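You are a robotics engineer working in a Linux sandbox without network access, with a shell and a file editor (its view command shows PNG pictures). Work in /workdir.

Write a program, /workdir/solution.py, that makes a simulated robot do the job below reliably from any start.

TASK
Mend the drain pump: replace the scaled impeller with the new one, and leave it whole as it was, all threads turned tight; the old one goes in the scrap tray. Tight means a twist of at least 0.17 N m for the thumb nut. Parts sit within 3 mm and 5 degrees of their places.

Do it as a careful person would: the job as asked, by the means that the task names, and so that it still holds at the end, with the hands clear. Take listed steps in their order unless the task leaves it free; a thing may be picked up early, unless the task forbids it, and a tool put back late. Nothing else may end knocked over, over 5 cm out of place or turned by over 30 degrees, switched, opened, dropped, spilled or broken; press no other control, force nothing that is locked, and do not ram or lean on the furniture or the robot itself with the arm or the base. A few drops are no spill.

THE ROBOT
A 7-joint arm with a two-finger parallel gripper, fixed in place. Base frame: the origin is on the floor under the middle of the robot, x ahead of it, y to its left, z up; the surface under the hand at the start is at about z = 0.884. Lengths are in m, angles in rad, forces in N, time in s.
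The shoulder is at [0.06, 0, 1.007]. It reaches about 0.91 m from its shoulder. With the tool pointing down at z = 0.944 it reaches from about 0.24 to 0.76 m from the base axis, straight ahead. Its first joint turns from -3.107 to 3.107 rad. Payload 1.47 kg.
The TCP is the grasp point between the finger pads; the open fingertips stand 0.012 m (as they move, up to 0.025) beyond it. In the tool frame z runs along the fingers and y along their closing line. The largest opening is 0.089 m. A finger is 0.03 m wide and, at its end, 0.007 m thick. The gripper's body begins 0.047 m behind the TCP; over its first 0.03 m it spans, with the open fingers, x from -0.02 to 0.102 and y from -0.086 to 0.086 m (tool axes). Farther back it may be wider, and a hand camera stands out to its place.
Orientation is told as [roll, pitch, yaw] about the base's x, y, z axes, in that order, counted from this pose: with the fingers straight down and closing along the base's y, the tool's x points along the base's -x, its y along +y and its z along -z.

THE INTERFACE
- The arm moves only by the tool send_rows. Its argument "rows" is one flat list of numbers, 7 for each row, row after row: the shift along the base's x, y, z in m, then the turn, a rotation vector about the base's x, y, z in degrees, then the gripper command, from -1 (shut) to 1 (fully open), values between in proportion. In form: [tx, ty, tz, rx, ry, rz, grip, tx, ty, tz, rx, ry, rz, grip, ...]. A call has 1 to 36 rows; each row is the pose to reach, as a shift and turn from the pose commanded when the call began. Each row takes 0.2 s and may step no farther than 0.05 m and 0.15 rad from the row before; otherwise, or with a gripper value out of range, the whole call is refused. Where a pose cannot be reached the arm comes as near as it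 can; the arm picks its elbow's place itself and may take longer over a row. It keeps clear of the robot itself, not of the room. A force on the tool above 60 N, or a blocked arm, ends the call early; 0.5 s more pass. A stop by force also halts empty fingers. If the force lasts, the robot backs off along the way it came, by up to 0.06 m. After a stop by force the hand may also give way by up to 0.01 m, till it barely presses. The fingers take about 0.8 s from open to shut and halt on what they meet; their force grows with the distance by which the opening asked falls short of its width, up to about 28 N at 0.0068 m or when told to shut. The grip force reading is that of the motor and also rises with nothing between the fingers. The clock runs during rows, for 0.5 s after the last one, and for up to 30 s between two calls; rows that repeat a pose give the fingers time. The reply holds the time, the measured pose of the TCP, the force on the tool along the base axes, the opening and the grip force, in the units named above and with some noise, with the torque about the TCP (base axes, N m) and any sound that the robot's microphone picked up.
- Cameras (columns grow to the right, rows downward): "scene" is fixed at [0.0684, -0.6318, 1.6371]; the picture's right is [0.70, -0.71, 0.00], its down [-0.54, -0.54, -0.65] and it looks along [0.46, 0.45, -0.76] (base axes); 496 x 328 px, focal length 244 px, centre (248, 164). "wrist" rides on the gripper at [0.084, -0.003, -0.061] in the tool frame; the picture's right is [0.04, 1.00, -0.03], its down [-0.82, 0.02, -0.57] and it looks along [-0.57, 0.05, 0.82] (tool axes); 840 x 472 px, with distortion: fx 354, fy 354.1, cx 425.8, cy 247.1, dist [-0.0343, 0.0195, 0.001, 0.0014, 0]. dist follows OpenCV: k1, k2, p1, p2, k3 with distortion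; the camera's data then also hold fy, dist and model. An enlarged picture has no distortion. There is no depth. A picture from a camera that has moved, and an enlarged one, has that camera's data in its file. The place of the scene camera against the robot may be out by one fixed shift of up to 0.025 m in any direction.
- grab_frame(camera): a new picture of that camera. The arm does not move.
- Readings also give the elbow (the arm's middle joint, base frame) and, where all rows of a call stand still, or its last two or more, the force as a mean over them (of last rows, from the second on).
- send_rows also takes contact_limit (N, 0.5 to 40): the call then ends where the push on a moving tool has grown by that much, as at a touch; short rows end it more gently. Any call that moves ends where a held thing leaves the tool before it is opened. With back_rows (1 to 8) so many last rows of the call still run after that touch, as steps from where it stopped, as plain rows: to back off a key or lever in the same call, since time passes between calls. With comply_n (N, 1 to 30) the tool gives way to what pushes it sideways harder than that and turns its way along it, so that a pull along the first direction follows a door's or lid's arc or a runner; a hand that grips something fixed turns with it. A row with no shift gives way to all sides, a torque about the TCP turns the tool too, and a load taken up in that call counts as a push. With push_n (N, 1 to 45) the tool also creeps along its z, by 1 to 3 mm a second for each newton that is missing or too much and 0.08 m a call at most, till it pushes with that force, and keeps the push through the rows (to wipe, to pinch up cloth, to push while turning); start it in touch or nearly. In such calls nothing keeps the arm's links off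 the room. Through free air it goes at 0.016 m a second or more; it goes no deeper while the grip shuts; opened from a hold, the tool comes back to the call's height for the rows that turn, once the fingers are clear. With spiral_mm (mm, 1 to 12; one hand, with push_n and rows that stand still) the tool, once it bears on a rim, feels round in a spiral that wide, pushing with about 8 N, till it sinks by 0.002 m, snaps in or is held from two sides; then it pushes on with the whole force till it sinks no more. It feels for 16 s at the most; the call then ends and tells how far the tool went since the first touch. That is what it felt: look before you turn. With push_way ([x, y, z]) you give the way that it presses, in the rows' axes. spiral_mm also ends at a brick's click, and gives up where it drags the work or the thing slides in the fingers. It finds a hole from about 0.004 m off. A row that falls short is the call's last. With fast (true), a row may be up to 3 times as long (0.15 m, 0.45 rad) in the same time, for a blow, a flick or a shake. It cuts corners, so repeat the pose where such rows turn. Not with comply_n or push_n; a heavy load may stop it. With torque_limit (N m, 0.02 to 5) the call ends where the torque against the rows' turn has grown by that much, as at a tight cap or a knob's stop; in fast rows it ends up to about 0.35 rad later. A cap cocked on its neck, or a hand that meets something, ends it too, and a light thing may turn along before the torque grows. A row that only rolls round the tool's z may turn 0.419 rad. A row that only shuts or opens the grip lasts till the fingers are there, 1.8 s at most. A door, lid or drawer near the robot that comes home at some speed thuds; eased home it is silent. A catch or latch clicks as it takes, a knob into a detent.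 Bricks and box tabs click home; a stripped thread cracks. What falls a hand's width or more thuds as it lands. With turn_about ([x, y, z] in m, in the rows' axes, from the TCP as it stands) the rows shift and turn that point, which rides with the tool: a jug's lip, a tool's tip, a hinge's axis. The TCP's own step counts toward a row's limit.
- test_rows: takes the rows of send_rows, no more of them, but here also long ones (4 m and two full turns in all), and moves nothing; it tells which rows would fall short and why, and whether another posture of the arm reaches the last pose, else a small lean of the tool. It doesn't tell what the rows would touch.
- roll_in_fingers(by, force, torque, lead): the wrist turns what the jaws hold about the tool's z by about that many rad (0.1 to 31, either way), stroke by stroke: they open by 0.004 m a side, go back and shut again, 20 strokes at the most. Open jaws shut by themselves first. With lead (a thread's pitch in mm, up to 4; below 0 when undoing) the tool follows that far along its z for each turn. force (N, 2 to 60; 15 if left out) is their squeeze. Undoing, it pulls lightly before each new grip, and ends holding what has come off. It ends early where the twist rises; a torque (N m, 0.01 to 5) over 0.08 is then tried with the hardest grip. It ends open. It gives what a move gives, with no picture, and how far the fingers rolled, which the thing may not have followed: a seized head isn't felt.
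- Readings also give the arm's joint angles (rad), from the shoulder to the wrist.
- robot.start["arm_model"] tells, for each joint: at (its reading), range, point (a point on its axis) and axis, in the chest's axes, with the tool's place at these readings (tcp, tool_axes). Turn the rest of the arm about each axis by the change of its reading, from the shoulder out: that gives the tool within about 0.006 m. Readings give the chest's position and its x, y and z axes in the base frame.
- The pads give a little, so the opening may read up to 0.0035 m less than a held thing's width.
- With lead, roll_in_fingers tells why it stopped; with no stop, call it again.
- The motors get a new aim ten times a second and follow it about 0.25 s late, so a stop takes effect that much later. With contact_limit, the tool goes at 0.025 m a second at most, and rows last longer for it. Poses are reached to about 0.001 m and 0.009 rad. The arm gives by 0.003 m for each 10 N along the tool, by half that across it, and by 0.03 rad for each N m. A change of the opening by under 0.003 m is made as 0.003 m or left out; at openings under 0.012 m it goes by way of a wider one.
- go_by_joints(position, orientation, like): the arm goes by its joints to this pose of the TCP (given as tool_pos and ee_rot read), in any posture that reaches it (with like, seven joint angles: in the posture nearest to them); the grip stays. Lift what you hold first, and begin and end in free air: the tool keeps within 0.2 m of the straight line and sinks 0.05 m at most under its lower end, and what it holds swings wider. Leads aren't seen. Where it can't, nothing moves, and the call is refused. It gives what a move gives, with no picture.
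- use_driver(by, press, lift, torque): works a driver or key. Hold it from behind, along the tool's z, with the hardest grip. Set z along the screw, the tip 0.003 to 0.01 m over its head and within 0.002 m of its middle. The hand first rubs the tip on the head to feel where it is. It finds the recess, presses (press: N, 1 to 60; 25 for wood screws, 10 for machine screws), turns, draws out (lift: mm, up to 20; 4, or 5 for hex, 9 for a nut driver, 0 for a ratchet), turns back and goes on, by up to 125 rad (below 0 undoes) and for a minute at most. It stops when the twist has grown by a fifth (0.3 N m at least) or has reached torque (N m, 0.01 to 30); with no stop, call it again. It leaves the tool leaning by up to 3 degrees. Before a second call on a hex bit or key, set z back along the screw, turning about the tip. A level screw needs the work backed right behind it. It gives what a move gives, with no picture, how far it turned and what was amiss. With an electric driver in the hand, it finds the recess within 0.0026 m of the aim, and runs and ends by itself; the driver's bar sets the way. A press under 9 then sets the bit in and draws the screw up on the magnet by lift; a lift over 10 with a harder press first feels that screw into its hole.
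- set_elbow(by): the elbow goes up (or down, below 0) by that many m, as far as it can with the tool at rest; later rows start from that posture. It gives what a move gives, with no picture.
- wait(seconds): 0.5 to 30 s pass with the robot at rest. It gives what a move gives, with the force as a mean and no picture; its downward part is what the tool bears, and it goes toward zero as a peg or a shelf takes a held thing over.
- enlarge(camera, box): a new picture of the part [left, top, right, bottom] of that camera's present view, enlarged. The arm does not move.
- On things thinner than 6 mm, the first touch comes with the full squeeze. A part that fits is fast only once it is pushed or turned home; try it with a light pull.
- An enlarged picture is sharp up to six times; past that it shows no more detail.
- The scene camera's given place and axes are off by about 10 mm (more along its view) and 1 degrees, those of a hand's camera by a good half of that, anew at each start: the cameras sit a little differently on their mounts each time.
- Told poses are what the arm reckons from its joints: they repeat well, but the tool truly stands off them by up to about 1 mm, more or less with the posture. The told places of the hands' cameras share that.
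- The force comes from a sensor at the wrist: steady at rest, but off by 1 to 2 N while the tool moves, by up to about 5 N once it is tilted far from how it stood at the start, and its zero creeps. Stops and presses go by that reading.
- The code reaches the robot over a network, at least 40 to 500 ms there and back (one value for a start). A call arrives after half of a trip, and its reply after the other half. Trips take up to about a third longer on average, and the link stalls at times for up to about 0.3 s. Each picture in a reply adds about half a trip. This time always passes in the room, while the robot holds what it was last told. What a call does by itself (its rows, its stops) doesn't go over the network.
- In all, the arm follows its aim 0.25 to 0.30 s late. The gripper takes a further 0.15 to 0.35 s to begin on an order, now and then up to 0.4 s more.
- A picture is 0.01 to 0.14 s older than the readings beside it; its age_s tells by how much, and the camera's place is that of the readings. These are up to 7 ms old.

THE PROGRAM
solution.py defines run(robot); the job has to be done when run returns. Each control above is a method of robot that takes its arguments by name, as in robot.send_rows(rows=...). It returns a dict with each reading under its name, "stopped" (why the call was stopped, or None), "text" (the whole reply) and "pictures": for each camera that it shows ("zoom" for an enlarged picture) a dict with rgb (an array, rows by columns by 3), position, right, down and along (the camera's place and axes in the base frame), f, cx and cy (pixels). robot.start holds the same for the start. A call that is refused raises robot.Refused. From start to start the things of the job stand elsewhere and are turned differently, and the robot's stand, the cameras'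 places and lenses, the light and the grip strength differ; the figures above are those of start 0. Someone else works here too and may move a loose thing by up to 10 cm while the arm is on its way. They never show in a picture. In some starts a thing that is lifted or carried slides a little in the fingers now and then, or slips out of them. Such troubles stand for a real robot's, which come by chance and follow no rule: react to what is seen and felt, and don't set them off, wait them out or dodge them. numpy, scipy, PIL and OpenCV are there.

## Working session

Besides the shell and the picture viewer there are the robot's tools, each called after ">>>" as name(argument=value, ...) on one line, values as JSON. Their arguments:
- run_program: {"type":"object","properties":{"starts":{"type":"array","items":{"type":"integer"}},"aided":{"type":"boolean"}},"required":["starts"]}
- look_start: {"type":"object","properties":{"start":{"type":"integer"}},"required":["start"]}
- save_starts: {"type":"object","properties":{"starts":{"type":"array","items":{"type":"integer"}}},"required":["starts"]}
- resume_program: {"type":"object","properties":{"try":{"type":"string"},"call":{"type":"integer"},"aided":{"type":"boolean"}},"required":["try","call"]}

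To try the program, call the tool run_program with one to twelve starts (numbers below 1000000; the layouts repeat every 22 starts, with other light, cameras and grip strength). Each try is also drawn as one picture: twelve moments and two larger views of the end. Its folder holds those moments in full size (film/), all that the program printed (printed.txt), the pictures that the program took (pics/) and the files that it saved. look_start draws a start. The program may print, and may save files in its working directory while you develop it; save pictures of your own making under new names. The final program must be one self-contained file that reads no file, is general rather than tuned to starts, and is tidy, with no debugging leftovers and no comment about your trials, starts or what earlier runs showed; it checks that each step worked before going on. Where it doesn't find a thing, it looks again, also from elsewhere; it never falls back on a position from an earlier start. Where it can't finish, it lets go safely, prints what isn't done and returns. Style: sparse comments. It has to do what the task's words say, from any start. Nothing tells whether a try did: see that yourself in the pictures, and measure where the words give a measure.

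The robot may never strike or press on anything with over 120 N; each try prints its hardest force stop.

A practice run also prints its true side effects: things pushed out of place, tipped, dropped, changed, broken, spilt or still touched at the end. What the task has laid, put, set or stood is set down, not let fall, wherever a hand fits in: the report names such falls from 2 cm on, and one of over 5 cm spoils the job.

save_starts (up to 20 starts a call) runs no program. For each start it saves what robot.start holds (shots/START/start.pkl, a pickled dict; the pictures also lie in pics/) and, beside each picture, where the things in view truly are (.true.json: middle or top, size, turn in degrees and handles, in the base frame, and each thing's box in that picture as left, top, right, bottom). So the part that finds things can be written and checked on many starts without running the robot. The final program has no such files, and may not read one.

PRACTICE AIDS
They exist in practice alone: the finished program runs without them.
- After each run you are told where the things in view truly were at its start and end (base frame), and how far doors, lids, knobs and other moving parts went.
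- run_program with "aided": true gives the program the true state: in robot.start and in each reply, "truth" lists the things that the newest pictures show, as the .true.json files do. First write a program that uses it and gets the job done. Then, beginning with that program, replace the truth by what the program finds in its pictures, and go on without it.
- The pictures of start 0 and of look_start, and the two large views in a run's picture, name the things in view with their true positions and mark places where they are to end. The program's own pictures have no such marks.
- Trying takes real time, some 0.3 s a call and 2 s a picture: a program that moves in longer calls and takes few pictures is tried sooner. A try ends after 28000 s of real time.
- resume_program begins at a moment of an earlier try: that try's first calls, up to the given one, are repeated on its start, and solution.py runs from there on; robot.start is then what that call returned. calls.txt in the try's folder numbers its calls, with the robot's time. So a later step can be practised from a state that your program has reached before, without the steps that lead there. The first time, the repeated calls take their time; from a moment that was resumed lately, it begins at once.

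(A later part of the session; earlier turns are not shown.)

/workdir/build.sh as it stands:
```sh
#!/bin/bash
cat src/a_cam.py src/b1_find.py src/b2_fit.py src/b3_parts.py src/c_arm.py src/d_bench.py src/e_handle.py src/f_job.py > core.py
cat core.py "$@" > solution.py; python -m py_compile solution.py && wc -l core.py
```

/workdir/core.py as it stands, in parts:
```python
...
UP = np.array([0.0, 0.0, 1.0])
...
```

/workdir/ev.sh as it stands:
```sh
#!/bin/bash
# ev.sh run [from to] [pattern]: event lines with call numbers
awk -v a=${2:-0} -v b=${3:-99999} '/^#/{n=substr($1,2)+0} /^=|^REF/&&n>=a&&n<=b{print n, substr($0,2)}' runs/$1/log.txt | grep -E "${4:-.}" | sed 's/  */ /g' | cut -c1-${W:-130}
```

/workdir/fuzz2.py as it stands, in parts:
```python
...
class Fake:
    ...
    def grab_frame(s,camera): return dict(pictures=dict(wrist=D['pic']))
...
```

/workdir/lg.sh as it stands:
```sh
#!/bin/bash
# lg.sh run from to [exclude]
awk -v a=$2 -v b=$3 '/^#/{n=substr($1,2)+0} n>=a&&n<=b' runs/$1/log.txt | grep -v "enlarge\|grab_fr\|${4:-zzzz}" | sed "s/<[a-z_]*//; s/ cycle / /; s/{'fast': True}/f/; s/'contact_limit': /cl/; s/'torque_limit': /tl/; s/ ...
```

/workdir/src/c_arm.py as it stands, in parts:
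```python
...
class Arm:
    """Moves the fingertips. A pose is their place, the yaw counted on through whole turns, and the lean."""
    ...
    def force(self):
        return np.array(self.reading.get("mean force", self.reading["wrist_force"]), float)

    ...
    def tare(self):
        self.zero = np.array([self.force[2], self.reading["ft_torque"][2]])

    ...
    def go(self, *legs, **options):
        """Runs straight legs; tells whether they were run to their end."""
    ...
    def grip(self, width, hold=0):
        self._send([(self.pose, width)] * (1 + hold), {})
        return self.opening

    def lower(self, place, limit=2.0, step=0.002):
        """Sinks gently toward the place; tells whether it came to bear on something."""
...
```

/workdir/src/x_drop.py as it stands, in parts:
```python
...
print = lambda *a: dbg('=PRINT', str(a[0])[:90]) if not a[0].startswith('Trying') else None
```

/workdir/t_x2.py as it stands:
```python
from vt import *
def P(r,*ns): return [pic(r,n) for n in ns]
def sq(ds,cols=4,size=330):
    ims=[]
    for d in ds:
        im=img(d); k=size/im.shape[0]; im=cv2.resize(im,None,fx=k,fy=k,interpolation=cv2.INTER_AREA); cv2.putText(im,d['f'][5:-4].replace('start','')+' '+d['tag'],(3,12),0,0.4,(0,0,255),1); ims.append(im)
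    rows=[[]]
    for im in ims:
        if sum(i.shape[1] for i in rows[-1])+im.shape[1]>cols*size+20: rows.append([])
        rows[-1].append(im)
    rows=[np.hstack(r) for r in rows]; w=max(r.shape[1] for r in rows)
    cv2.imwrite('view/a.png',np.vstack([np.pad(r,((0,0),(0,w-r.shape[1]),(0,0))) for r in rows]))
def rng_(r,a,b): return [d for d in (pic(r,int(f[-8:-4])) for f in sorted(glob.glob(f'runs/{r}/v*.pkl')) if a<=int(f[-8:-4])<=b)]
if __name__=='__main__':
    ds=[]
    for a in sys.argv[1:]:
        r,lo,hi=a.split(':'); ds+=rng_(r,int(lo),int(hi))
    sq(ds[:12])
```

```bash
cd /workdir && for s in 128 129; do echo "--- $s"; ./ev.sh 021_start$s 0 2000 "DROP|TROUBLE|CROSS|STEP|PRINT|CRASH|RISEN|UNWIND|WRENCH|PUMP" | head -50; done
```

```text
--- 128
17 STEP seek new impeller
26 CROSS new impel 0.55 [586.7 -305.8 884.3] y-0.0 t0.0 at [35 118 8] true d[0 0 -1] t0
26 STEP remove thumb nut
31 PUMP True 0.47 [0.4 0.0 0.0] y-0.4 t0.0
39 WRENCH 0 1 2 0 -1 2
76 PUMP True 0.57 [0.1 -0.6 0.0] y-0.1 t0.0
84 STEP remove thumb nut
90 PUMP True 0.49 [0.8 0.1 0.0] y-0.7 t0.0
98 WRENCH 1 1 1 -1 -1 -3
125 PUMP True 0.50 [0.8 0.4 0.0] y-0.3 t0.0
125 DROP thumb nut at [-18 32 142]
126 TROUBLE the hand was stopped on its way (the held thing left the tool)
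141 CROSS thumb nut 0.34 [493.2 -341.8 973.1] y-0.0 t0.0 at [-18 32 101] true d[0 -1 0] t0
143 CROSS thumb nut 0.34 [493.4 -341.9 973.0] y-0.0 t0.0 at [-18 32 101] true d[0 -1 0] t0
154 CROSS thumb nut 0.43 [493.3 -342.0 973.1] y0.0 t0.0 at [-18 32 101] true d[0 -1 0] t0
156 PUMP True 0.45 [1.2 0.5 0.0] y-0.8 t0.0
172 WRENCH 1 1 5 33 47 45 38 40 40
174 PUMP True 0.45 [3.4 -0.8 0.0] y3.3 t0.0
194 WRENCH 1 1 17 4 1 8 45 43 38 40 36 33 30
196 PUMP True 0.44 [3.9 -1.1 0.0] y3.6 t0.0
214 WRENCH 1 1 10 15 48 42 35 39 35 30 29
216 PUMP True 0.42 [4.1 -1.0 0.0] y4.0 t0.0
234 WRENCH 1 1 8 13 49 45 42 38 37 35 31
236 PUMP True 0.44 [4.3 -1.6 0.0] y4.5 t0.0
254 WRENCH 1 1 11 8 47 42 42 35 34 32 29
256 PUMP True 0.43 [4.5 -1.4 0.0] y4.7 t0.0
274 WRENCH 1 1 9 8 43 43 38 34 23 33 24
276 PUMP True 0.43 [4.7 -1.6 0.0] y5.1 t0.0
294 WRENCH 1 1 9 25 42 46 43 36 36 33
296 PUMP True 0.43 [4.9 -1.7 0.0] y5.2 t0.0
314 WRENCH 1 1 10 15 47 41 40 36 33 29 28
314 TROUBLE the thumb nut does not come loose
319 PUMP True 0.42 [5.3 -1.9 0.0] y5.4 t0.0
337 WRENCH 1 1 8 15 45 43 37 36 34 31 26
339 PUMP True 0.43 [5.3 -2.2 0.0] y5.6 t0.0
356 WRENCH 1 1 9 18 42 52 44 43 39 36
358 PUMP True 0.43 [6.1 -2.7 0.0] y6.9 t0.0
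375 WRENCH 1 1 7 25 51 44 48 43 38
377 PUMP True 0.45 [9.1 -3.1 0.0] y10.3 t0.0
396 WRENCH 1 1 12 -2 43 42 48 43 38 31 34
398 PUMP True 0.43 [10.8 -3.5 0.0] y12.4 t0.0
416 WRENCH 1 1 12 0 50 43 37 41 35 35 31
418 PUMP True 0.42 [10.7 -3.9 0.0] y12.4 t0.0
435 WRENCH 1 1 4 32 52 43 46 40 39
437 PUMP True 0.44 [14.2 -4.5 0.0] y16.6 t0.0
455 WRENCH 1 1 13 2 36 55 39 43 41 35 35
457 PUMP True 0.44 [14.3 -4.9 0.0] y17.0 t0.0
476 WRENCH 1 1 10 17 44 46 45 40 38 31 33 29
476 TROUBLE the thumb nut does not come loose
481 PUMP True 0.43 [14.3 -4.9 0.0] y17.1 t0.0
--- 129
17 STEP seek new impeller
26 CROSS new impel 0.71 [549.7 -440.8 880.1] y0.0 t0.0 at [93 100 9] true d[1 0 0] t0
26 STEP remove thumb nut
31 PUMP True 0.54 [-0.2 -0.2 0.0] y-0.3 t0.0
39 WRENCH 0 1 0 -2 1 0
72 PUMP True 0.62 [0.0 -0.1 0.0] y-0.2 t0.0
80 STEP remove thumb nut
86 PUMP True 0.52 [0.1 -0.6 0.0] y-0.4 t0.0
94 WRENCH 1 1 1 -3 -3 -1
121 PUMP True 0.57 [0.1 -0.2 0.0] y-0.1 t0.0
129 STEP remove thumb nut
135 PUMP True 0.54 [0.3 -0.3 0.0] y-0.4 t0.0
143 WRENCH 2 1 0 1 0 -1
168 DROP thumb nut at [-18 -31 126]
169 TROUBLE the thumb nut has left the fingers
183 CROSS thumb nut 0.46 [386.6 -498.3 965.7] y-30.7 t0.0 at [-18 -31 98] true d[0 -1 0] t0
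185 PUMP True 0.51 [0.3 -0.2 0.0] y-0.4 t0.0
203 WRENCH 2 1 39 51 49 42 40 38 38 37
205 PUMP True 0.49 [0.1 -0.3 0.0] y0.5 t0.0
222 WRENCH 2 1 39 55 50 48 46 40 40 40
224 PUMP True 0.49 [-0.5 0.2 0.0] y2.5 t0.0
242 WRENCH 2 1 43 58 53 49 43 38 39 37
244 PUMP True 0.48 [-0.6 0.6 0.0] y4.3 t0.0
261 WRENCH 2 1 46 60 53 51 47 48 38 37
263 PUMP True 0.42 [-1.8 1.4 0.0] y5.6 t0.0
281 WRENCH 2 1 38 74 45 47 47 47 44 39
283 PUMP True 0.41 [-0.7 2.4 0.0] y7.9 t0.0
301 WRENCH 2 1 43 57 56 49 46 38 41 40
303 PUMP True 0.41 [-1.8 3.2 0.0] y10.1 t0.0
321 WRENCH 2 1 46 55 56 54 50 44 39 37
323 PUMP True 0.40 [-2.7 3.7 0.0] y12.2 t0.0
341 WRENCH 2 1 43 57 53 49 46 26 39 38
341 TROUBLE the thumb nut does not come loose
346 PUMP True 0.40 [-3.2 4.5 0.0] y13.7 t0.0
363 WRENCH 2 1 40 60 54 51 43 42 40 39
365 PUMP True 0.40 [-4.1 5.4 0.0] y16.4 t0.0
383 WRENCH 2 1 39 52 63 70 46 51 48 48
385 PUMP True 0.37 [-8.3 7.4 0.0] y25.1 t0.0
402 WRENCH 2 1 12 52 51 58 51 43 42 38
404 PUMP True 0.40 [-9.5 6.9 0.0] y26.8 t0.0
423 WRENCH 2 1 43 64 58 45 45 44 43 42
425 PUMP True 0.40 [-10.5 7.3 0.0] y29.7 t0.0
442 WRENCH 2 1 44 57 71 44 49 46 41 44
444 PUMP True 0.39 [-12.9 7.6 0.0] y34.2 t0.0
462 WRENCH 2 1 40 55 58 59 50 45 42 40
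464 PUMP True 0.39 [-14.9 7.2 0.0] y37.9 t0.0
482 WRENCH 2 1 45 61 64 72 38 44 46 44
484 PUMP True 0.38 [-17.4 7.3 0.0] y42.9 t0.0
502 WRENCH 2 1 41 61 61 60 50 46 40 44
502 TROUBLE the thumb nut does not come loose
```

```bash
cd /workdir && ./lg.sh 021_start129 160 203; echo; ./ev.sh 021_start127 0 2000 "DROP|TROUBLE|CROSS|STEP|PRINT|CRASH|RISEN|UNWIND" | head -60
```

```text
#160 t342 spin f p 386.7 -498.7 984.5 y-0.45 F 0.0 0.0 0.3 Tz 0.03 o 31.3 g0
#161 t343 grip p 386.9 -498.7 984.7 y-0.45 M 0.1 -0.4 0.2 Tz 0.02 o 23.9 g28
#162 t346 spin {'fast': True, tl0.13} p 386.5 -498.9 984.9 y-1.53 F -0.7 -0.7 0.3 Tz 0.00 o 23.9 g28
#163 t348 draw_off p 386.5 -498.9 984.9 y-1.53 M 0.1 -0.7 -6.6 Tz 0.03 o 23.9 g28
#164 t350 draw_off p 386.5 -498.9 984.9 y-1.53 M -0.8 0.8 0.2 Tz 0.03 o 23.9 g28
#165 t354 spin f p 387.2 -498.8 984.3 y-0.45 F 0.1 -0.1 0.2 Tz 0.01 o 31.3 g0
#166 t356 grip p 386.9 -498.8 984.6 y-0.45 M -0.1 -0.0 0.3 Tz 0.01 o 22.9 g28
#167 t359 spin {'fast': True, tl0.13} p 386.9 -498.5 985.4 y-1.53 F 0.2 -0.2 0.2 Tz 0.02 o 22.3 g29
#168 t361 draw_off p 386.5 -498.7 987.8 y-1.53 M -0.1 -0.2 -0.1 Tz 0.01 o 22.3 g28
=DROP thumb nut at [-18 -31 126]
#169 t365 lift_clear p 387.0 -498.8 1007.0 y-1.53 M -0.1 -0.1 0.3 Tz 0.01 o 0.0 g23
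=TROUBLE the thumb nut has left the fingers
#170 t366 let_go p 387.0 -498.8 1007.0 y-1.53 F -0.1 -0.2 0.3 Tz 0.01 o 0.0 g23
#171 t371 get_to f p 274.3 -288.3 1169.3 y-0.54 M -0.0 -0.0 0.2 Tz 0.02 o 88.7 g0
#173 t372 get_to f p 274.4 -288.3 1169.3 y-0.54 M -0.1 -0.2 0.3 Tz 0.01 o 88.7 g0
=GLIMPSE thumb nut 0.04 [508.1 -379.2 889.8] y77.2 t83.6
=GLIMPSE thumb nut 0.51 [386.0 -497.8 966.6] y-30.7 t0.7
=GLIMPSE thumb nut 0.07 [496.5 -383.6 892.1] y13.7 t89.2
=GLIMPSE thumb nut 0.03 [191.5 -430.2 887.9] y-0.5 t87.3
=GLIMPSE thumb nut 0.35 [365.3 -485.1 938.0] y153.7 t127.7
=GLIMPSE thumb nut 0.33 [363.4 -488.9 937.5] y153.7 t128.1
=GLIMPSE thumb nut 0.48 [386.1 -498.0 966.4] y-30.7 t0.6
#182 t390 get_to f p 356.1 -515.5 1039.4 y0.55 M 0.2 -0.6 0.2 Tz 0.01 o 88.7 g0
=CROSS thumb nut 0.46 [386.6 -498.3 965.7] y-30.7 t0.0 at [-18 -31 98] true d[0 -1 0] t0
#184 t393 get_to f p 386.8 -498.6 1000.9 y-3.08 M -0.0 -0.1 0.3 Tz 0.01 o 31.6 g0
=PUMP True 0.51 [0.3 -0.2 0.0] y-0.4 t0.0
#186 t395 wrench p 386.8 -498.5 995.0 y-3.08 M 0.0 -0.1 0.2 Tz 0.01 o 31.6 g0
#187 t397 lower {cl3.0} p 386.8 -498.5 980.5 y-3.08 F -0.2 0.0 0.4 Tz 0.01 o 31.6 g0
#188 t399 grip p 386.6 -498.6 980.7 y-3.08 M -0.1 -0.1 0.6 Tz 0.01 o 22.9 g28
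#189 t400 wrench p 386.7 -498.7 980.7 y-3.04 F 0.7 -0.4 0.4 Tz -0.38 o 22.9 g28
#190 t401 press p 386.7 -498.8 980.6 y-3.04 M -0.5 1.2 6.0 Tz -0.42 o 22.9 g28
#191 t403 press p 386.7 -498.8 980.6 y-3.04 M -1.7 2.4 11.4 Tz -0.35 o 22.9 g28
#192 t404 press p 386.7 -498.8 980.6 y-3.04 M -2.0 2.7 12.8 Tz -0.31 o 22.9 g28
#193 t405 wrench p 387.0 -498.8 980.5 y-3.00 F -1.7 3.2 12.4 Tz -0.50 o 23.2 g28
#194 t406 wrench p 387.2 -498.8 980.3 y-2.95 F -2.2 3.4 12.3 Tz -0.48 o 23.6 g28
#195 t407 wrench p 387.4 -498.5 979.9 y-2.90 F -1.8 3.0 12.3 Tz -0.41 o 23.6 g29
#196 t408 wrench p 387.5 -498.4 979.5 y-2.84 F -0.8 2.7 11.0 Tz -0.39 o 23.9 g28
#197 t408 wrench p 387.6 -498.3 979.3 y-2.79 F -1.3 3.0 11.0 Tz -0.37 o 23.9 g27
#198 t409 wrench p 387.7 -498.4 979.0 y-2.75 F -1.0 3.0 10.5 Tz -0.37 o 23.9 g28
#199 t410 wrench p 387.9 -498.2 978.8 y-2.69 F -0.6 2.3 9.7 Tz -0.36 o 23.9 g28
#200 t412 press p 387.9 -498.3 978.8 y-2.69 M 0.2 1.2 4.4 Tz -0.31 o 23.9 g27
#201 t413 press p 387.8 -498.3 978.8 y-2.69 M 1.5 1.2 2.4 Tz -0.28 o 23.9 g28
#202 t415 press p 387.8 -498.3 978.8 y-2.69 M 2.3 0.9 0.6 Tz -0.23 o 23.9 g28
#203 t416 grip p 387.0 -498.8 979.6 y-2.68 M 0.8 0.3 0.1 Tz 0.01 o 30.7 g0
=WRENCH 2 1 39 51 49 42 40 38 38 37

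17 STEP seek new impeller
26 CROSS new impel 0.57 [440.3 -252.5 887.0] y40.6 t176.7 at [-117 -61 -6] true d[0 1 14] t0
31 CROSS new impel 0.55 [441.3 -251.4 885.7] y5.8 t177.2 at [-117 -60 -7] true d[0 0 16] t0
36 CROSS new impel 0.74 [440.8 -251.8 883.6] y-0.0 t0.0 at [-118 -60 9] true d[0 0 -1] t0
36 STEP remove thumb nut
76 DROP thumb nut at [18 9 145]
77 TROUBLE the hand was stopped on its way (the held thing left the tool)
91 CROSS thumb nut 0.38 [763.5 -218.3 873.9] y-97.8 t86.6 at [162 94 -8] true d[-1 2 10] t90
93 CROSS thumb nut 0.21 [521.2 -263.7 920.5] y-25.6 t82.4 at [-40 -50 38] true d[28 7 59] t0
103 CROSS thumb nut 0.53 [762.8 -215.3 887.3] y122.7 t90.2 at [160 96 3] true d[0 0 -2] t90
120 STEP remove thumb nut
158 DROP thumb nut at [-18 32 129]
159 TROUBLE the thumb nut has left the fingers
174 CROSS thumb nut 0.52 [735.8 -83.9 889.4] y-139.5 t74.4 at [65 210 9] true d[0 1 0] t76
191 STEP remove thumb nut
227 DROP thumb nut at [-18 -32 139]
228 TROUBLE the hand was stopped on its way (the held thing left the tool)
242 CROSS thumb nut 0.30 [542.1 -269.2 972.9] y-25.1 t0.0 at [-19 -33 102] true d[1 0 -2] t0
244 CROSS thumb nut 0.22 [531.0 -286.4 915.3] y174.9 t132.0 at [-32 -54 22] true d[21 13 78] t0
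254 CROSS thumb nut 0.40 [543.2 -268.0 971.2] y-0.0 t0.0 at [-19 -31 101] true d[0 -1 -1] t0
413 TROUBLE the thumb nut does not come loose
575 TROUBLE the thumb nut does not come loose
608 STEP remove clamp plate
619 RISEN False 8.0
628 STEP remove pump housing
647 STEP remove shaft cap
658 DROP shaft cap at [0 0 110]
659 TROUBLE the hand was stopped on its way (the held thing left the tool)
668 CROSS shaft cap 0.56 [442.6 -297.1 890.8] y-41.6 t80.6 at [77 -6 8] true d[1 1 -3] t89
668 STEP scrap scaled impeller
679 DROP scaled impeller at [8 40 123]
680 TROUBLE the hand was stopped on its way (the held thing left the tool)
693 CROSS scaled im 0.56 [507.7 -345.6 864.2] y173.2 t57.9 at [7 33 -14] true d[4 -42 28] t8
695 CROSS scaled im 0.29 [412.4 -262.0 884.4] y-12.8 t115.8 at [122 -48 -3] true d[115 -130 17] t8
705 CROSS scaled im 0.52 [406.1 -298.5 885.5] y-159.5 t178.0 at [119 -6 -7] true d[114 -89 21] t8
707 CROSS scaled im 0.25 [479.7 -371.8 969.6] y-65.9 t108.3 at [32 64 83] true d[32 -13 -70] t8
717 CROSS scaled im 0.26 [246.2 2901.9 -33570.8] y-117.4 t92.4 at [461 -3189 -34454] true d[265 -3286 34468] t8
719 CROSS scaled im 0.44 [520.5 -386.9 891.0] y-100.0 t171.8 at [0 72 -1] true d[0 -2 15] t8
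721 TROUBLE the scaled impeller is not where it was
734 CROSS scaled im 0.64 [480.2 -320.9 910.1] y162.5 t58.1 at [35 10 31] true d[32 -67 -18] t8
736 TROUBLE the scaled impeller is not where it was
750 CROSS scaled im 0.62 [473.4 -310.5 926.7] y6.4 t123.1 at [59 0 37] true d[55 -78 -25] t8
755 TROUBLE the fingers have missed the scaled impeller
769 CROSS scaled im 0.60 [477.2 -309.7 920.5] y-2.8 t123.2 at [55 0 31] true d[51 -79 -18] t9
774 TROUBLE the fingers do not get round the scaled impeller
788 CROSS scaled im 0.54 [501.5 -341.0 874.3] y172.9 t59.1 at [13 29 -4] true d[10 -47 18] t9
790 CROSS scaled im 0.33 [415.4 -268.4 866.2] y-25.1 t64.1 at [104 -33 -13] true d[97 -115 27] t9
801 CROSS scaled im 0.29 [476.0 -373.4 960.2] y-65.7 t108.5 at [36 66 73] true d[36 -11 -60] t9
803 CROSS scaled im 0.31 [-150.6 -530.3 99.2] y-6.4 t128.5 at [655 252 -790] true d[665 138 804] t9
814 CROSS scaled im 0.39 [469.2 -350.8 910.4] y-1.0 t85.4 at [43 41 27] true d[41 -37 -14] t9
816 TROUBLE the scaled impeller is not where it was
830 CROSS scaled im 0.58 [477.3 -326.5 920.0] y37.3 t121.1 at [54 16 31] true d[51 -62 -18] t9
835 TROUBLE the fingers do not get round the scaled impeller
849 CROSS scaled im 0.43 [501.7 -348.7 873.9] y173.1 t58.1 at [12 37 -4] true d[10 -39 18] t9
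851 CROSS scaled im 0.59 [478.2 -330.1 917.1] y-2.0 t122.4 at [53 20 28] true d[50 -58 -15] t9
853 TROUBLE the scaled impeller is not where it was
853 PRINT Giving up: the scaled impeller is not where it was. Not done: put the scaled impeller in t
```

```bash
cd /workdir && python t_x2.py 021_start129:181:186 021_start128:152:157 && echo ok
```

```text
ok
```

View /workdir/view/a.png

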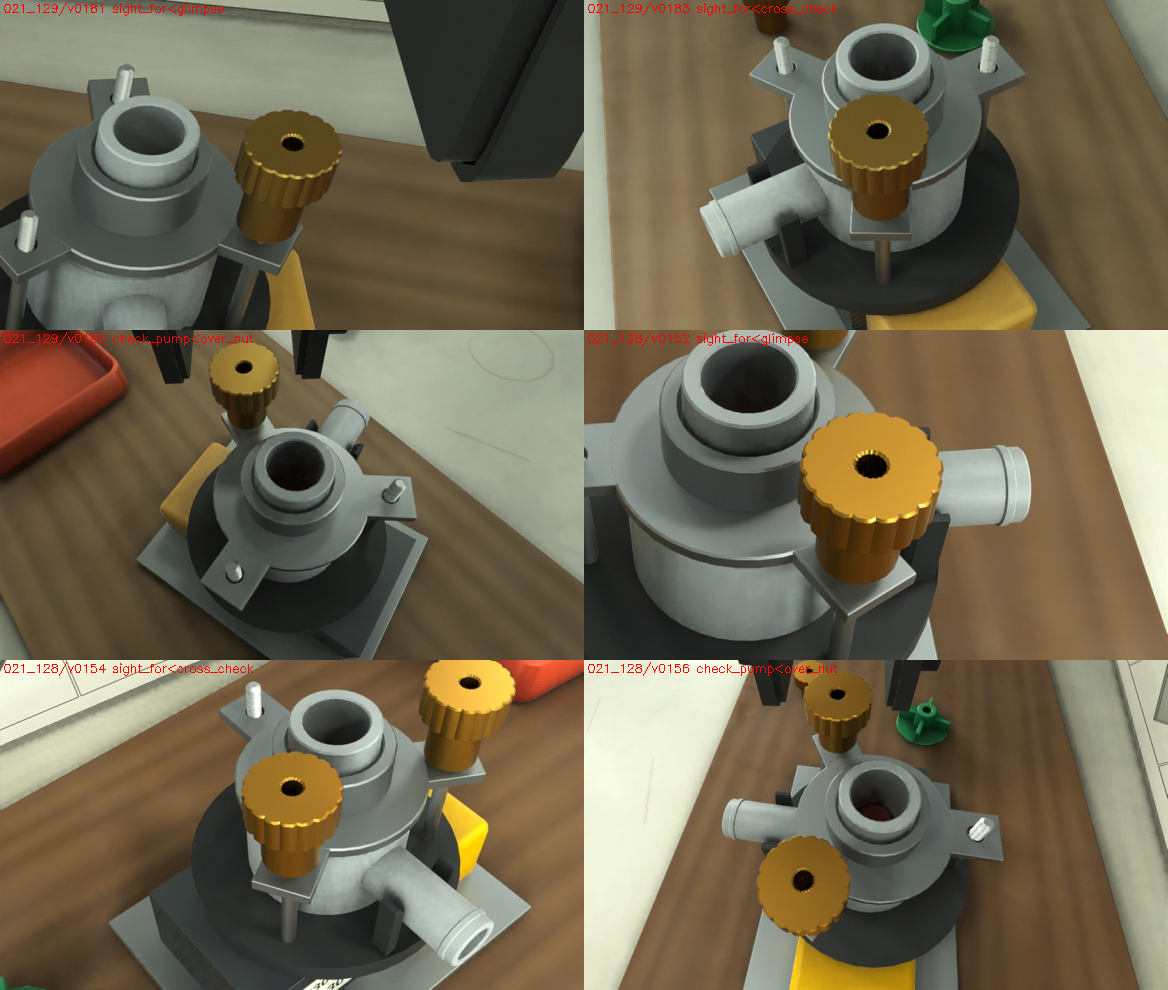

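```bash
cd /workdir && ./ev.sh 021_start127 254 608 "WRENCH|PUMP" | awk 'NR<8 || NR>28'; ./lg.sh 021_start127 575 606 | head -40; grep -n "SEED" src/x_drop.py; ls runs/021_start129 | grep -v "^v0\|^v1"; head -5 runs/021_start129/calls.txt; sed -n 180,186p runs/021_start129/calls.txt | cut -c1-150; cat src/x_stuck.py
```

```text
256 PUMP True 0.46 [0.4 0.2 0.0] y0.5 t0.0
274 WRENCH 2 1 31 62 66 66 65 60 45 50
276 PUMP True 0.41 [-3.0 3.1 0.0] y6.5 t0.0
294 WRENCH 2 1 30 59 64 54 48 60 53 54
296 PUMP True 0.43 [-11.3 9.4 0.0] y24.4 t0.0
316 WRENCH 2 1 30 31 34 31 21 34 59 63
318 PUMP True 0.41 [-15.2 9.7 0.0] y31.0 t0.0
537 PUMP True 0.33 [-60.8 -51.4 0.0] y174.5 t0.0
555 WRENCH 2 1 28 35 35 31 22 22 65 60
557 PUMP True 0.34 [-59.4 -54.8 0.0] y-179.7 t0.0
575 WRENCH 2 1 31 43 53 56 60 52 49 57
580 PUMP True 0.34 [-50.3 -64.8 0.0] y-161.4 t0.0
588 WRENCH 2 1 1 1 0 1
600 PUMP True 0.54 [-49.1 -65.1 0.0] y-158.6 t0.0
#575 t988 grip p 545.1 -281.1 986.2 y-2.69 M 0.1 -0.1 0.5 Tz -0.01 o 31.2 g0
=WRENCH 2 1 31 43 53 56 60 52 49 57
=TROUBLE the thumb nut does not come loose
#576 t990 let_go p 545.0 -281.1 1009.3 y-2.69 F -0.3 0.2 0.1 Tz -0.01 o 31.2 g0
#577 t994 get_to f p 357.6 -143.2 1169.3 y-0.06 M -0.8 0.4 -0.2 Tz -0.01 o 88.5 g0
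#579 t997 get_to f p 545.1 -281.1 1007.5 y-2.98 M -0.6 0.4 -0.1 Tz -0.01 o 31.2 g0
=PUMP True 0.34 [-50.3 -64.8 0.0] y-161.4 t0.0
#581 t1000 wrench p 546.2 -282.1 1001.4 y-2.98 M -0.5 0.3 -0.2 Tz 0.00 o 31.2 g0
#582 t1001 lower {cl3.0} p 546.1 -281.9 987.4 y-2.98 F -0.5 0.4 0.1 Tz -0.01 o 31.2 g0
#583 t1003 grip p 546.3 -282.2 986.1 y-2.98 M -0.5 0.2 0.0 Tz -0.02 o 24.9 g28
#584 t1005 wrench p 546.1 -282.5 986.5 y-2.94 F -2.4 0.6 -0.6 Tz -0.01 o 24.9 g29
#585 t1007 wrench p 546.1 -282.3 986.7 y-2.79 F 0.3 0.3 -0.6 Tz -0.01 o 24.9 g28
#586 t1008 wrench p 546.1 -282.3 986.5 y-2.66 F -0.3 0.5 -0.6 Tz 0.00 o 24.9 g28
#587 t1010 wrench p 546.1 -282.3 986.2 y-2.51 F -0.3 0.5 -0.5 Tz -0.01 o 24.9 g28
#588 t1011 grip p 546.1 -282.1 987.2 y-2.51 M -0.2 0.0 -0.6 Tz -0.01 o 31.5 g0
=WRENCH 2 1 1 1 0 1
#589 t1014 spin f p 545.3 -282.8 990.2 y0.01 F -0.7 0.2 -0.4 Tz -0.01 o 31.5 g0
#590 t1016 grip p 546.0 -282.0 990.8 y0.01 M -0.5 0.7 -0.0 Tz -0.01 o 24.0 g28
#591 t1020 spin {'fast': True, tl0.13} p 545.8 -282.5 990.9 y-1.06 F -0.6 0.3 -0.2 Tz -0.01 o 24.0 g28
#592 t1024 spin f p 545.6 -282.1 990.7 y0.01 F -0.6 0.4 -0.6 Tz -0.01 o 31.2 g0
#593 t1026 grip p 546.0 -282.3 991.6 y0.02 M -0.8 0.4 -0.3 Tz -0.01 o 24.3 g28
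#594 t1029 spin {'fast': True, tl0.13} p 545.8 -282.4 991.7 y-1.06 F -1.5 0.2 0.7 Tz 0.00 o 24.3 g28
#595 t1034 spin f p 546.2 -282.6 991.0 y0.01 F -0.6 0.4 -0.1 Tz 0.00 o 31.2 g0
#596 t1035 grip p 546.1 -282.5 991.3 y0.02 M -0.6 0.6 0.1 Tz -0.01 o 24.9 g28
#597 t1039 spin {'fast': True, tl0.13} p 545.9 -282.7 991.7 y-1.07 F -0.9 -0.5 -0.1 Tz -0.01 o 24.9 g28
#598 t1041 draw_off p 546.0 -282.8 994.8 y-1.07 M -0.6 0.2 -0.5 Tz 0.00 o 24.9 g27
#599 t1043 lift_clear p 545.8 -282.5 1014.5 y-1.07 M -0.6 0.3 -0.5 Tz 0.00 o 24.9 g28
=HOLD thumb nut 0.55 [0.6 0.2 20.0] y-54.6 t179.8
=PUMP True 0.54 [-49.1 -65.1 0.0] y-158.6 t0.0
#601 t1048 get_to f p 295.6 -326.8 1013.5 y-1.58 M -0.4 0.4 -0.5 Tz 0.00 o 24.3 g28
#602 t1053 get_to {cl8} p 296.0 -326.6 917.9 y-1.58 M -0.5 0.3 -0.5 Tz 0.00 o 24.3 g28
#603 t1057 lower {cl2.0} p 296.3 -326.8 893.8 y-1.58 F -0.7 0.3 0.4 Tz 0.00 o 24.3 g28 STOP15
#604 t1058 lower p 296.4 -326.8 893.8 y-1.58 M -1.1 0.9 2.4 Tz -0.01 o 24.3 g28
=RELEASE thumb nut from seat [-249.1 -44.8 -94.6] push 2.9
#605 t1059 press p 296.3 -326.8 893.8 y-1.58 M -0.6 0.1 0.3 Tz 0.00 o 24.3 g28
#606 t1061 grip p 296.3 -326.6 893.7 y-1.58 M -0.5 0.2 -0.1 Tz -0.01 o 33.6 g0
5:    rng = _T['rng'] = _T['rng'] or np.random.default_rng(int(self.bench.board * 1e7) + SEED)
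31:SEED, CHANCE, SHORT = 2, 0.35, True
calls.txt
film
film.png
log.txt
pics
printed.txt
solution.py
1 1.9 s go_by_joints
2 2.0 s grab_frame
3 3.9 s send_rows
4 4.0 s enlarge
5 5.8 s send_rows
180 380.7 s enlarge
181 382.9 s enlarge
182 389.7 s send_rows
183 389.9 s enlarge
184 393.0 s send_rows
185 393.2 s enlarge
186 395.1 s send_rows

def run(robot):
    class R:
        start = dict(robot.start, pictures=robot.grab_frame(camera="wrist")["pictures"])
        def __getattr__(s, n): return getattr(robot, n)
    arm = Arm(R())
    def say(t): print(t, (arm.tip * 1e3).round(1), arm.force, round(arm.opening, 4), arm.heard)
    say('start'); top = arm.aim; arm.tare()
    for turn in (0, -2.094):
        arm.lower(top - UP * 0.042, 4); say('down'); arm.press(0); low = arm.aim
        arm.grip(0.045); arm.go(dict(to=low + UP * 0.025), dict(yaw=arm.yaw + turn, hold=2)); arm.tare()
        arm.lower(low, 3); arm.grip(0, 2); say('grip')
        arm.go(dict(to=top, step=0.003, hold=2)); say('up'); arm.look_at(arm.tip - UP * 0.01, 0.066); arm.tare()
```

```bash
cd /workdir && cat > src/x_bind.py <<'EOF'

def run(robot):
    class R:
        start = dict(robot.start, pictures=robot.grab_frame(camera="wrist")["pictures"])
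        def __getattr__(s, n): return getattr(robot, n)
    arm = Arm(R()); arm.width = 0
    def say(t): print(t, (arm.tip * 1e3).round(1), 'yaw %.2f' % arm.yaw, arm.force, 'T', arm.reading['ft_torque'], round(arm.opening, 4), arm.heard)
    say('start'); arm.tare(); top = arm.aim
    for k in range(4):
        arm.go(dict(to=arm.aim + UP * 0.001, hold=2)); say('pull')
    arm.go(dict(to=top, step=0.002, hold=2)); say('back')
    for k in range(8):
        arm.go(dict(yaw=arm.yaw - 0.06, hold=1)); say('cw')
        if abs(arm.twist) > 0.25: break
    for k in range(14):
        arm.go(dict(yaw=arm.yaw + 0.06, hold=1)); say('ccw')
        if arm.twist < -0.25: break
    arm.grip(0.032); arm.go(dict(to=top + UP * 0.004, hold=2))
    r = robot.roll_in_fingers(by=-3.0, force=28, lead=-0.7); print(r['text'][-700:])
EOF
./build.sh src/x_bind.py
```

```text
1742 core.py
```

>>> resume_program(try="021_start129", call=188, aided=true)

```text
start 129: the program ran to its end; ended at 458 s after 21 calls; force stops 0; side effects: pump motor was pushed out of place; the hand isn't clear of pump nut2; picture: runs/022_start129/film.png
truly, at the start (base frame, m): new impeller middle [0.551, -0.441, 0.889], turned -98.0 degrees; pump housing middle [0.403, -0.472, 0.953], turned -120.0 degrees; clamp plate middle [0.425, -0.485, 0.966], turned -120.0 degrees; thumb nut middle [0.45, -0.499, 0.975], turned -170.0 degrees; thumb nut middle [0.419, -0.444, 0.975], turned -78.0 degrees; thumb nut middle [0.387, -0.499, 0.976], turned 58.0 degrees; pump scrap top [0.309, -0.664, 0.884], turned -43.0 degrees; rechargeable battery middle [0.647, -0.145, 0.882], turned -87.0 degrees; rechargeable battery middle [0.649, -0.177, 0.882], turned -87.0 degrees
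truly, at the end (base frame, m): pump housing middle [0.356, -0.507, 0.953], turned 18.0 degrees; clamp plate middle [0.348, -0.482, 0.966], turned 18.0 degrees; thumb nut middle [0.509, -0.361, 0.893], turned 149.0 degrees; thumb nut middle [0.217, -0.427, 0.884], turned -88.0 degrees; thumb nut middle [0.386, -0.498, 0.979], turned -173.0 degrees; pump scrap top [0.309, -0.664, 0.884], turned -43.0 degrees; pump motor middle [0.35, -0.491, 0.926], turned 18.0 degrees; pump parts board middle [0.415, -0.502, 0.875], turned -137.0 degrees; scrap tray middle [0.309, -0.664, 0.892], turned -43.0 degrees; dosing cup middle [0.398, -0.762, 0.903], turned -137.0 degrees; pump leaflet middle [0.681, -0.632, 1.003], turned -133.0 degrees; measuring jug middle [0.465, -0.848, 0.936], turned -15.0 degrees; laundry soap middle [0.271, -0.848, 0.888], turned -137.0 degrees
truly, parts that move: lantern battery lid turns from 0 (shut) to 85 (open) degrees: -0 at the start, -0 to -0 on the way, -0 at the end; lantern switch turns from 0 (shut) to 60 (open) degrees: -0 at the start, -0 to -0 on the way, -0 at the end
start [ 386.6 -498.4  980.7] yaw -3.08 [-0.13 -0.09  0.57] T [0.0, -0.03, 0.01] 0.0229 
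pull [ 386.6 -498.8  981.4] yaw -3.08 [ 0.06 -0.22  0.16] T [-0.05, -0.06, 0.02] 0.0229 
pull [ 386.9 -498.6  983.6] yaw -3.08 [-0.07 -0.1  -0.28] T [0.0, -0.01, 0.02] 0.0229 
pull [ 386.8 -498.6  983.2] yaw -3.08 [-0.05 -0.06 -0.39] T [-0.02, -0.01, 0.01] 0.0229 
pull [ 386.9 -498.6  984.1] yaw -3.08 [ 0.04  0.03 -0.17] T [-0.01, 0.0, 0.01] 0.0229 
back [ 386.9 -498.7  980.7] yaw -3.08 [0.01 0.04 0.43] T [-0.02, 0.01, 0.01] 0.0229 
cw [ 386.9 -498.8  980.7] yaw -3.14 [-0.1 -0.3  0.2] T [0.0, -0.02, 0.01] 0.0229 
cw [ 387.  -498.7  980.7] yaw -3.20 [ 0.  -0.3  0.2] T [0.01, -0.02, 0.01] 0.0229 
cw [ 386.8 -498.8  980.7] yaw -3.26 [-0.2  0.   0.3] T [-0.03, -0.03, 0.02] 0.0229 
cw [ 386.9 -498.7  980.7] yaw -3.32 [-0.1  0.   0.2] T [-0.01, -0.04, 0.02] 0.0229 
cw [ 386.9 -498.7  980.7] yaw -3.38 [-0.1 -0.2  0.2] T [0.0, -0.03, 0.01] 0.0229 
cw [ 386.5 -498.6  980.7] yaw -3.44 [-0.7  0.4  0.3] T [0.01, -0.01, 0.02] 0.0229 
cw [ 386.6 -498.7  980.7] yaw -3.50 [-0.5  0.   0. ] T [-0.01, -0.1, 0.03] 0.0229 
cw [ 386.6 -498.7  980.7] yaw -3.56 [0.1 0.1 0.1] T [-0.01, -0.02, 0.02] 0.0229 
ccw [ 386.6 -498.7  980.7] yaw -3.50 [-0.2  0.1  0.4] T [-0.04, -0.02, 0.01] 0.0229 
ccw [ 386.6 -498.7  980.7] yaw -3.44 [-0.2 -0.1  0.3] T [-0.02, -0.01, 0.01] 0.0229 
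ccw [ 386.6 -498.7  980.7] yaw -3.38 [-0.1  0.   0.5] T [-0.01, -0.03, -0.15] 0.0229 
ccw [ 387.  -498.9  980.7] yaw -3.32 [ 1.7 -1.5  0.1] T [0.02, -0.04, -0.38] 0.0229 
t: 457.8
tool_pos: [0.3861, -0.4978, 1.0092]
ee_rot: [-0.007, 0.009, -2.796]
wrist_force: [-0.1, -0.2, 0.3]
mean force: [-0.25, -0.15, 0.22]
ft_torque: [0.0, -0.03, 0.02]
opening: 0.0347
grip_force: 0.0
joint angles: [-1.293, 0.454, 0.405, 1.351, -0.166, 1.375, -1.239]
elbow: [0.1269, -0.16, 1.2489]
chest position: [0.0001, 0.0001, 1.0068]
chest axes: [[1.0, 0.0, 0.0], [0.0, 1.0, 0.0], [0.0, 0.0, 1.0]]
fingers rolled: -2.321
strokes: 5
stopped: it turns too hard, or the strokes slip, at about 0.43 N m
```

```bash
cd /workdir && cat > src/x_bind.py <<'EOF'

def run(robot):
    class R:
        start = dict(robot.start, pictures=robot.grab_frame(camera="wrist")["pictures"])
        def __getattr__(s, n): return getattr(robot, n)
    arm = Arm(R()); arm.width = 0.0315
    def say(t): print(t, (arm.tip * 1e3).round(1)[2], 'yaw %.2f' % arm.yaw, 'Fz', arm.force[2], 'T', arm.reading['ft_torque'][2], arm.heard)
    arm.go(dict(to=arm.aim + UP * 0.0012, hold=2)); arm.grip(0, 2)
    say('start'); arm.tare(); top = arm.aim
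    def pull(n=3):
        for k in range(n):
            arm.go(dict(to=arm.aim + UP * 0.001, hold=2))
            if arm.push < -4: break
        say('pull')
        arm.go(dict(to=top, step=0.002, hold=2)); say('back')
    def turn(by, n):
        for k in range(n):
            arm.go(dict(yaw=arm.yaw + by, hold=1))
            if abs(arm.twist) > 0.2 and arm.twist * by < 0: break
        say('turn %+.2f' % (by * (k + 1)))
    pull(); turn(-0.06, 3); pull(); turn(0.04, 10); pull(); turn(-0.1, 8); pull(); turn(0.05, 20); turn(-0.05, 2); pull(7); turn(0.05, 10); turn(-0.05, 2)
    arm.go(dict(to=top + UP * 0.014, step=0.001, hold=2), contact_limit=4); say('up')
    arm.lower(top); say('down'); turn(0.1, 8); turn(-0.1, 8); turn(0.1, 8)
EOF
./build.sh src/x_bind.py
```

```text
1742 core.py
```

>>> resume_program(try="021_start129", call=203, aided=true)

```text
start 129: the program ran to its end; ended at 528 s after 93 calls; force stops 0; side effects: pump nut2 is still touched; picture: runs/023_start129/film.png
truly, at the start (base frame, m): new impeller middle [0.551, -0.441, 0.889], turned -98.0 degrees; pump housing middle [0.403, -0.472, 0.953], turned -120.0 degrees; clamp plate middle [0.425, -0.485, 0.966], turned -120.0 degrees; thumb nut middle [0.45, -0.499, 0.975], turned -170.0 degrees; thumb nut middle [0.419, -0.444, 0.975], turned -78.0 degrees; thumb nut middle [0.387, -0.499, 0.976], turned 58.0 degrees; pump scrap top [0.309, -0.664, 0.884], turned -43.0 degrees; rechargeable battery middle [0.647, -0.145, 0.882], turned -87.0 degrees; rechargeable battery middle [0.649, -0.177, 0.882], turned -87.0 degrees
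truly, at the end (base frame, m): pump housing middle [0.402, -0.471, 0.953], turned -120.0 degrees; clamp plate middle [0.425, -0.484, 0.966], turned -120.0 degrees; shaft cap middle [0.418, -0.48, 0.954], turned -120.0 degrees; thumb nut middle [0.217, -0.427, 0.884], turned -88.0 degrees; thumb nut middle [0.387, -0.499, 0.979], turned 85.0 degrees; pump scrap top [0.309, -0.664, 0.884], turned -43.0 degrees; pump motor middle [0.418, -0.48, 0.926], turned -120.0 degrees; pump parts board middle [0.415, -0.502, 0.875], turned -137.0 degrees; scrap tray middle [0.309, -0.664, 0.892], turned -43.0 degrees; dosing cup middle [0.398, -0.762, 0.903], turned -137.0 degrees; pump leaflet middle [0.681, -0.632, 1.003], turned -133.0 degrees; measuring jug middle [0.465, -0.848, 0.936], turned -15.0 degrees; laundry soap middle [0.271, -0.848, 0.888], turned -137.0 degrees
start 980.3 yaw -2.68 Fz 0.25 T 0.01 
pull 983.3 yaw -2.68 Fz -0.02 T 0.02 
back 980.4 yaw -2.68 Fz 0.28 T 0.02 
turn -0.18 980.4 yaw -2.86 Fz 0.2 T 0.02 
pull 982.8 yaw -2.86 Fz -0.39 T 0.02 
back 980.5 yaw -2.86 Fz -0.13 T 0.02 
turn +0.40 980.5 yaw -2.46 Fz 0.2 T 0.01 
pull 982.9 yaw -2.46 Fz -0.27 T 0.01 
back 980.5 yaw -2.46 Fz -0.27 T 0.03 
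turn -0.80 980.4 yaw -3.26 Fz 0.0 T 0.02 
pull 980.4 yaw -3.26 Fz -4.61 T 0.02 
back 980.4 yaw -3.26 Fz -3.55 T 0.02 
turn +1.00 980.4 yaw -2.26 Fz -0.2 T 0.02 
turn -0.10 980.4 yaw -2.36 Fz 0.1 T 0.03 
pull 987.6 yaw -2.36 Fz -0.31 T 0.02 
back 980.5 yaw -2.36 Fz -1.44 T 0.02 
turn +0.10 980.5 yaw -2.26 Fz -2.6 T -0.34 
turn -0.10 981.7 yaw -2.36 Fz -0.1 T 0.03 
up 994.5 yaw -2.36 Fz -0.41 T 0.02 
down 980.4 yaw -2.36 Fz 1.45 T 0.03 
turn +0.10 980.3 yaw -2.26 Fz 2.8 T -0.25 
turn -0.80 980.3 yaw -3.06 Fz 3.1 T 0.03 
turn +0.80 980.3 yaw -2.26 Fz 2.9 T 0.01
```

```bash
cd /workdir && ./ev.sh 021_start127 680 752 "GLIMPSE|CROSS" | head -40; python t_x2.py 021_start127:684:685 021_start127:719:720 021_start127:734:734 021_start127:750:750 && echo ok
```

```text
686 GLIMPSE scaled im 0.58 [488.2 -334.5 896.2] y173.1 t58.2
687 GLIMPSE scaled im 0.47 [400.0 -250.7 918.2] y-12.7 t115.6
688 GLIMPSE scaled im 0.10 [334.5 -258.9 893.9] y177.0 t159.2
689 GLIMPSE scaled im 0.45 [718.8 -304.3 896.3] y0.5 t142.8
690 GLIMPSE scaled im 0.14 [384.3 -323.1 898.3] y-99.9 t157.5
691 GLIMPSE scaled im 0.00 [472.6 -466.9 879.6] y0.0 t0.0
693 CROSS scaled im 0.56 [507.7 -345.6 864.2] y173.2 t57.9 at [7 33 -14] true d[4 -42 28] t8
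695 CROSS scaled im 0.29 [412.4 -262.0 884.4] y-12.8 t115.8 at [122 -48 -3] true d[115 -130 17] t8
698 GLIMPSE scaled im 0.41 [546.7 -385.2 919.8] y167.9 t49.6
699 GLIMPSE scaled im 0.47 [488.7 -368.5 974.5] y-155.7 t71.6
700 GLIMPSE scaled im 0.41 [525.3 -507.6 888.3] y-23.6 t96.5
701 GLIMPSE scaled im 0.59 [407.3 -297.0 887.4] y-159.5 t179.6
702 GLIMPSE scaled im 0.30 [730.6 -486.2 875.7] y38.2 t87.9
703 GLIMPSE scaled im 0.16 [556.8 -358.1 981.0] y45.2 t159.4
705 CROSS scaled im 0.52 [406.1 -298.5 885.5] y-159.5 t178.0 at [119 -6 -7] true d[114 -89 21] t8
707 CROSS scaled im 0.25 [479.7 -371.8 969.6] y-65.9 t108.3 at [32 64 83] true d[32 -13 -70] t8
710 GLIMPSE scaled im 0.48 [519.0 -387.7 892.2] y-120.5 t148.5
711 GLIMPSE scaled im 0.41 [442.8 -405.2 889.2] y158.5 t92.4
712 GLIMPSE scaled im 0.50 [246.7 2944.2 -33603.6] y-117.6 t92.3
713 GLIMPSE scaled im 0.17 [589.0 -583.6 639.9] y55.1 t159.7
714 GLIMPSE scaled im 0.16 [424.6 -298.0 882.5] y164.5 t102.0
715 GLIMPSE scaled im 0.00 [472.6 -466.9 879.6] y0.0 t0.0
717 CROSS scaled im 0.26 [246.2 2901.9 -33570.8] y-117.4 t92.4 at [461 -3189 -34454] true d[265 -3286 34468] t8
719 CROSS scaled im 0.44 [520.5 -386.9 891.0] y-100.0 t171.8 at [0 72 -1] true d[0 -2 15] t8
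727 GLIMPSE scaled im 0.46 [496.2 -343.5 883.1] y173.5 t57.7
728 GLIMPSE scaled im 0.44 [414.0 -246.6 891.7] y-25.4 t64.2
729 GLIMPSE scaled im 0.28 [723.1 -303.2 898.2] y-59.3 t153.9
730 GLIMPSE scaled im 0.12 [352.5 -249.7 888.7] y-132.5 t89.1
731 GLIMPSE scaled im 0.25 [490.8 -260.3 898.5] y-180.0 t151.6
732 GLIMPSE scaled im 0.65 [444.5 -291.0 968.6] y162.3 t58.2
734 CROSS scaled im 0.64 [480.2 -320.9 910.1] y162.5 t58.1 at [35 10 31] true d[32 -67 -18] t8
742 GLIMPSE scaled im 0.37 [464.3 -337.1 947.9] y173.2 t56.0
743 GLIMPSE scaled im 0.48 [402.6 -265.3 892.3] y-25.1 t64.4
744 GLIMPSE scaled im 0.24 [491.4 -260.8 897.5] y-180.0 t150.9
745 GLIMPSE scaled im 0.10 [353.4 -249.0 891.8] y-152.4 t87.4
746 GLIMPSE scaled im 0.47 [721.7 -303.3 895.1] y0.5 t142.9
747 GLIMPSE scaled im 0.57 [464.2 -289.1 944.5] y-9.8 t121.6
748 GLIMPSE scaled im 0.31 [545.9 -330.1 929.0] y143.4 t90.1
750 CROSS scaled im 0.62 [473.4 -310.5 926.7] y6.4 t123.1 at [59 0 37] true d[55 -78 -25] t8
ok
```

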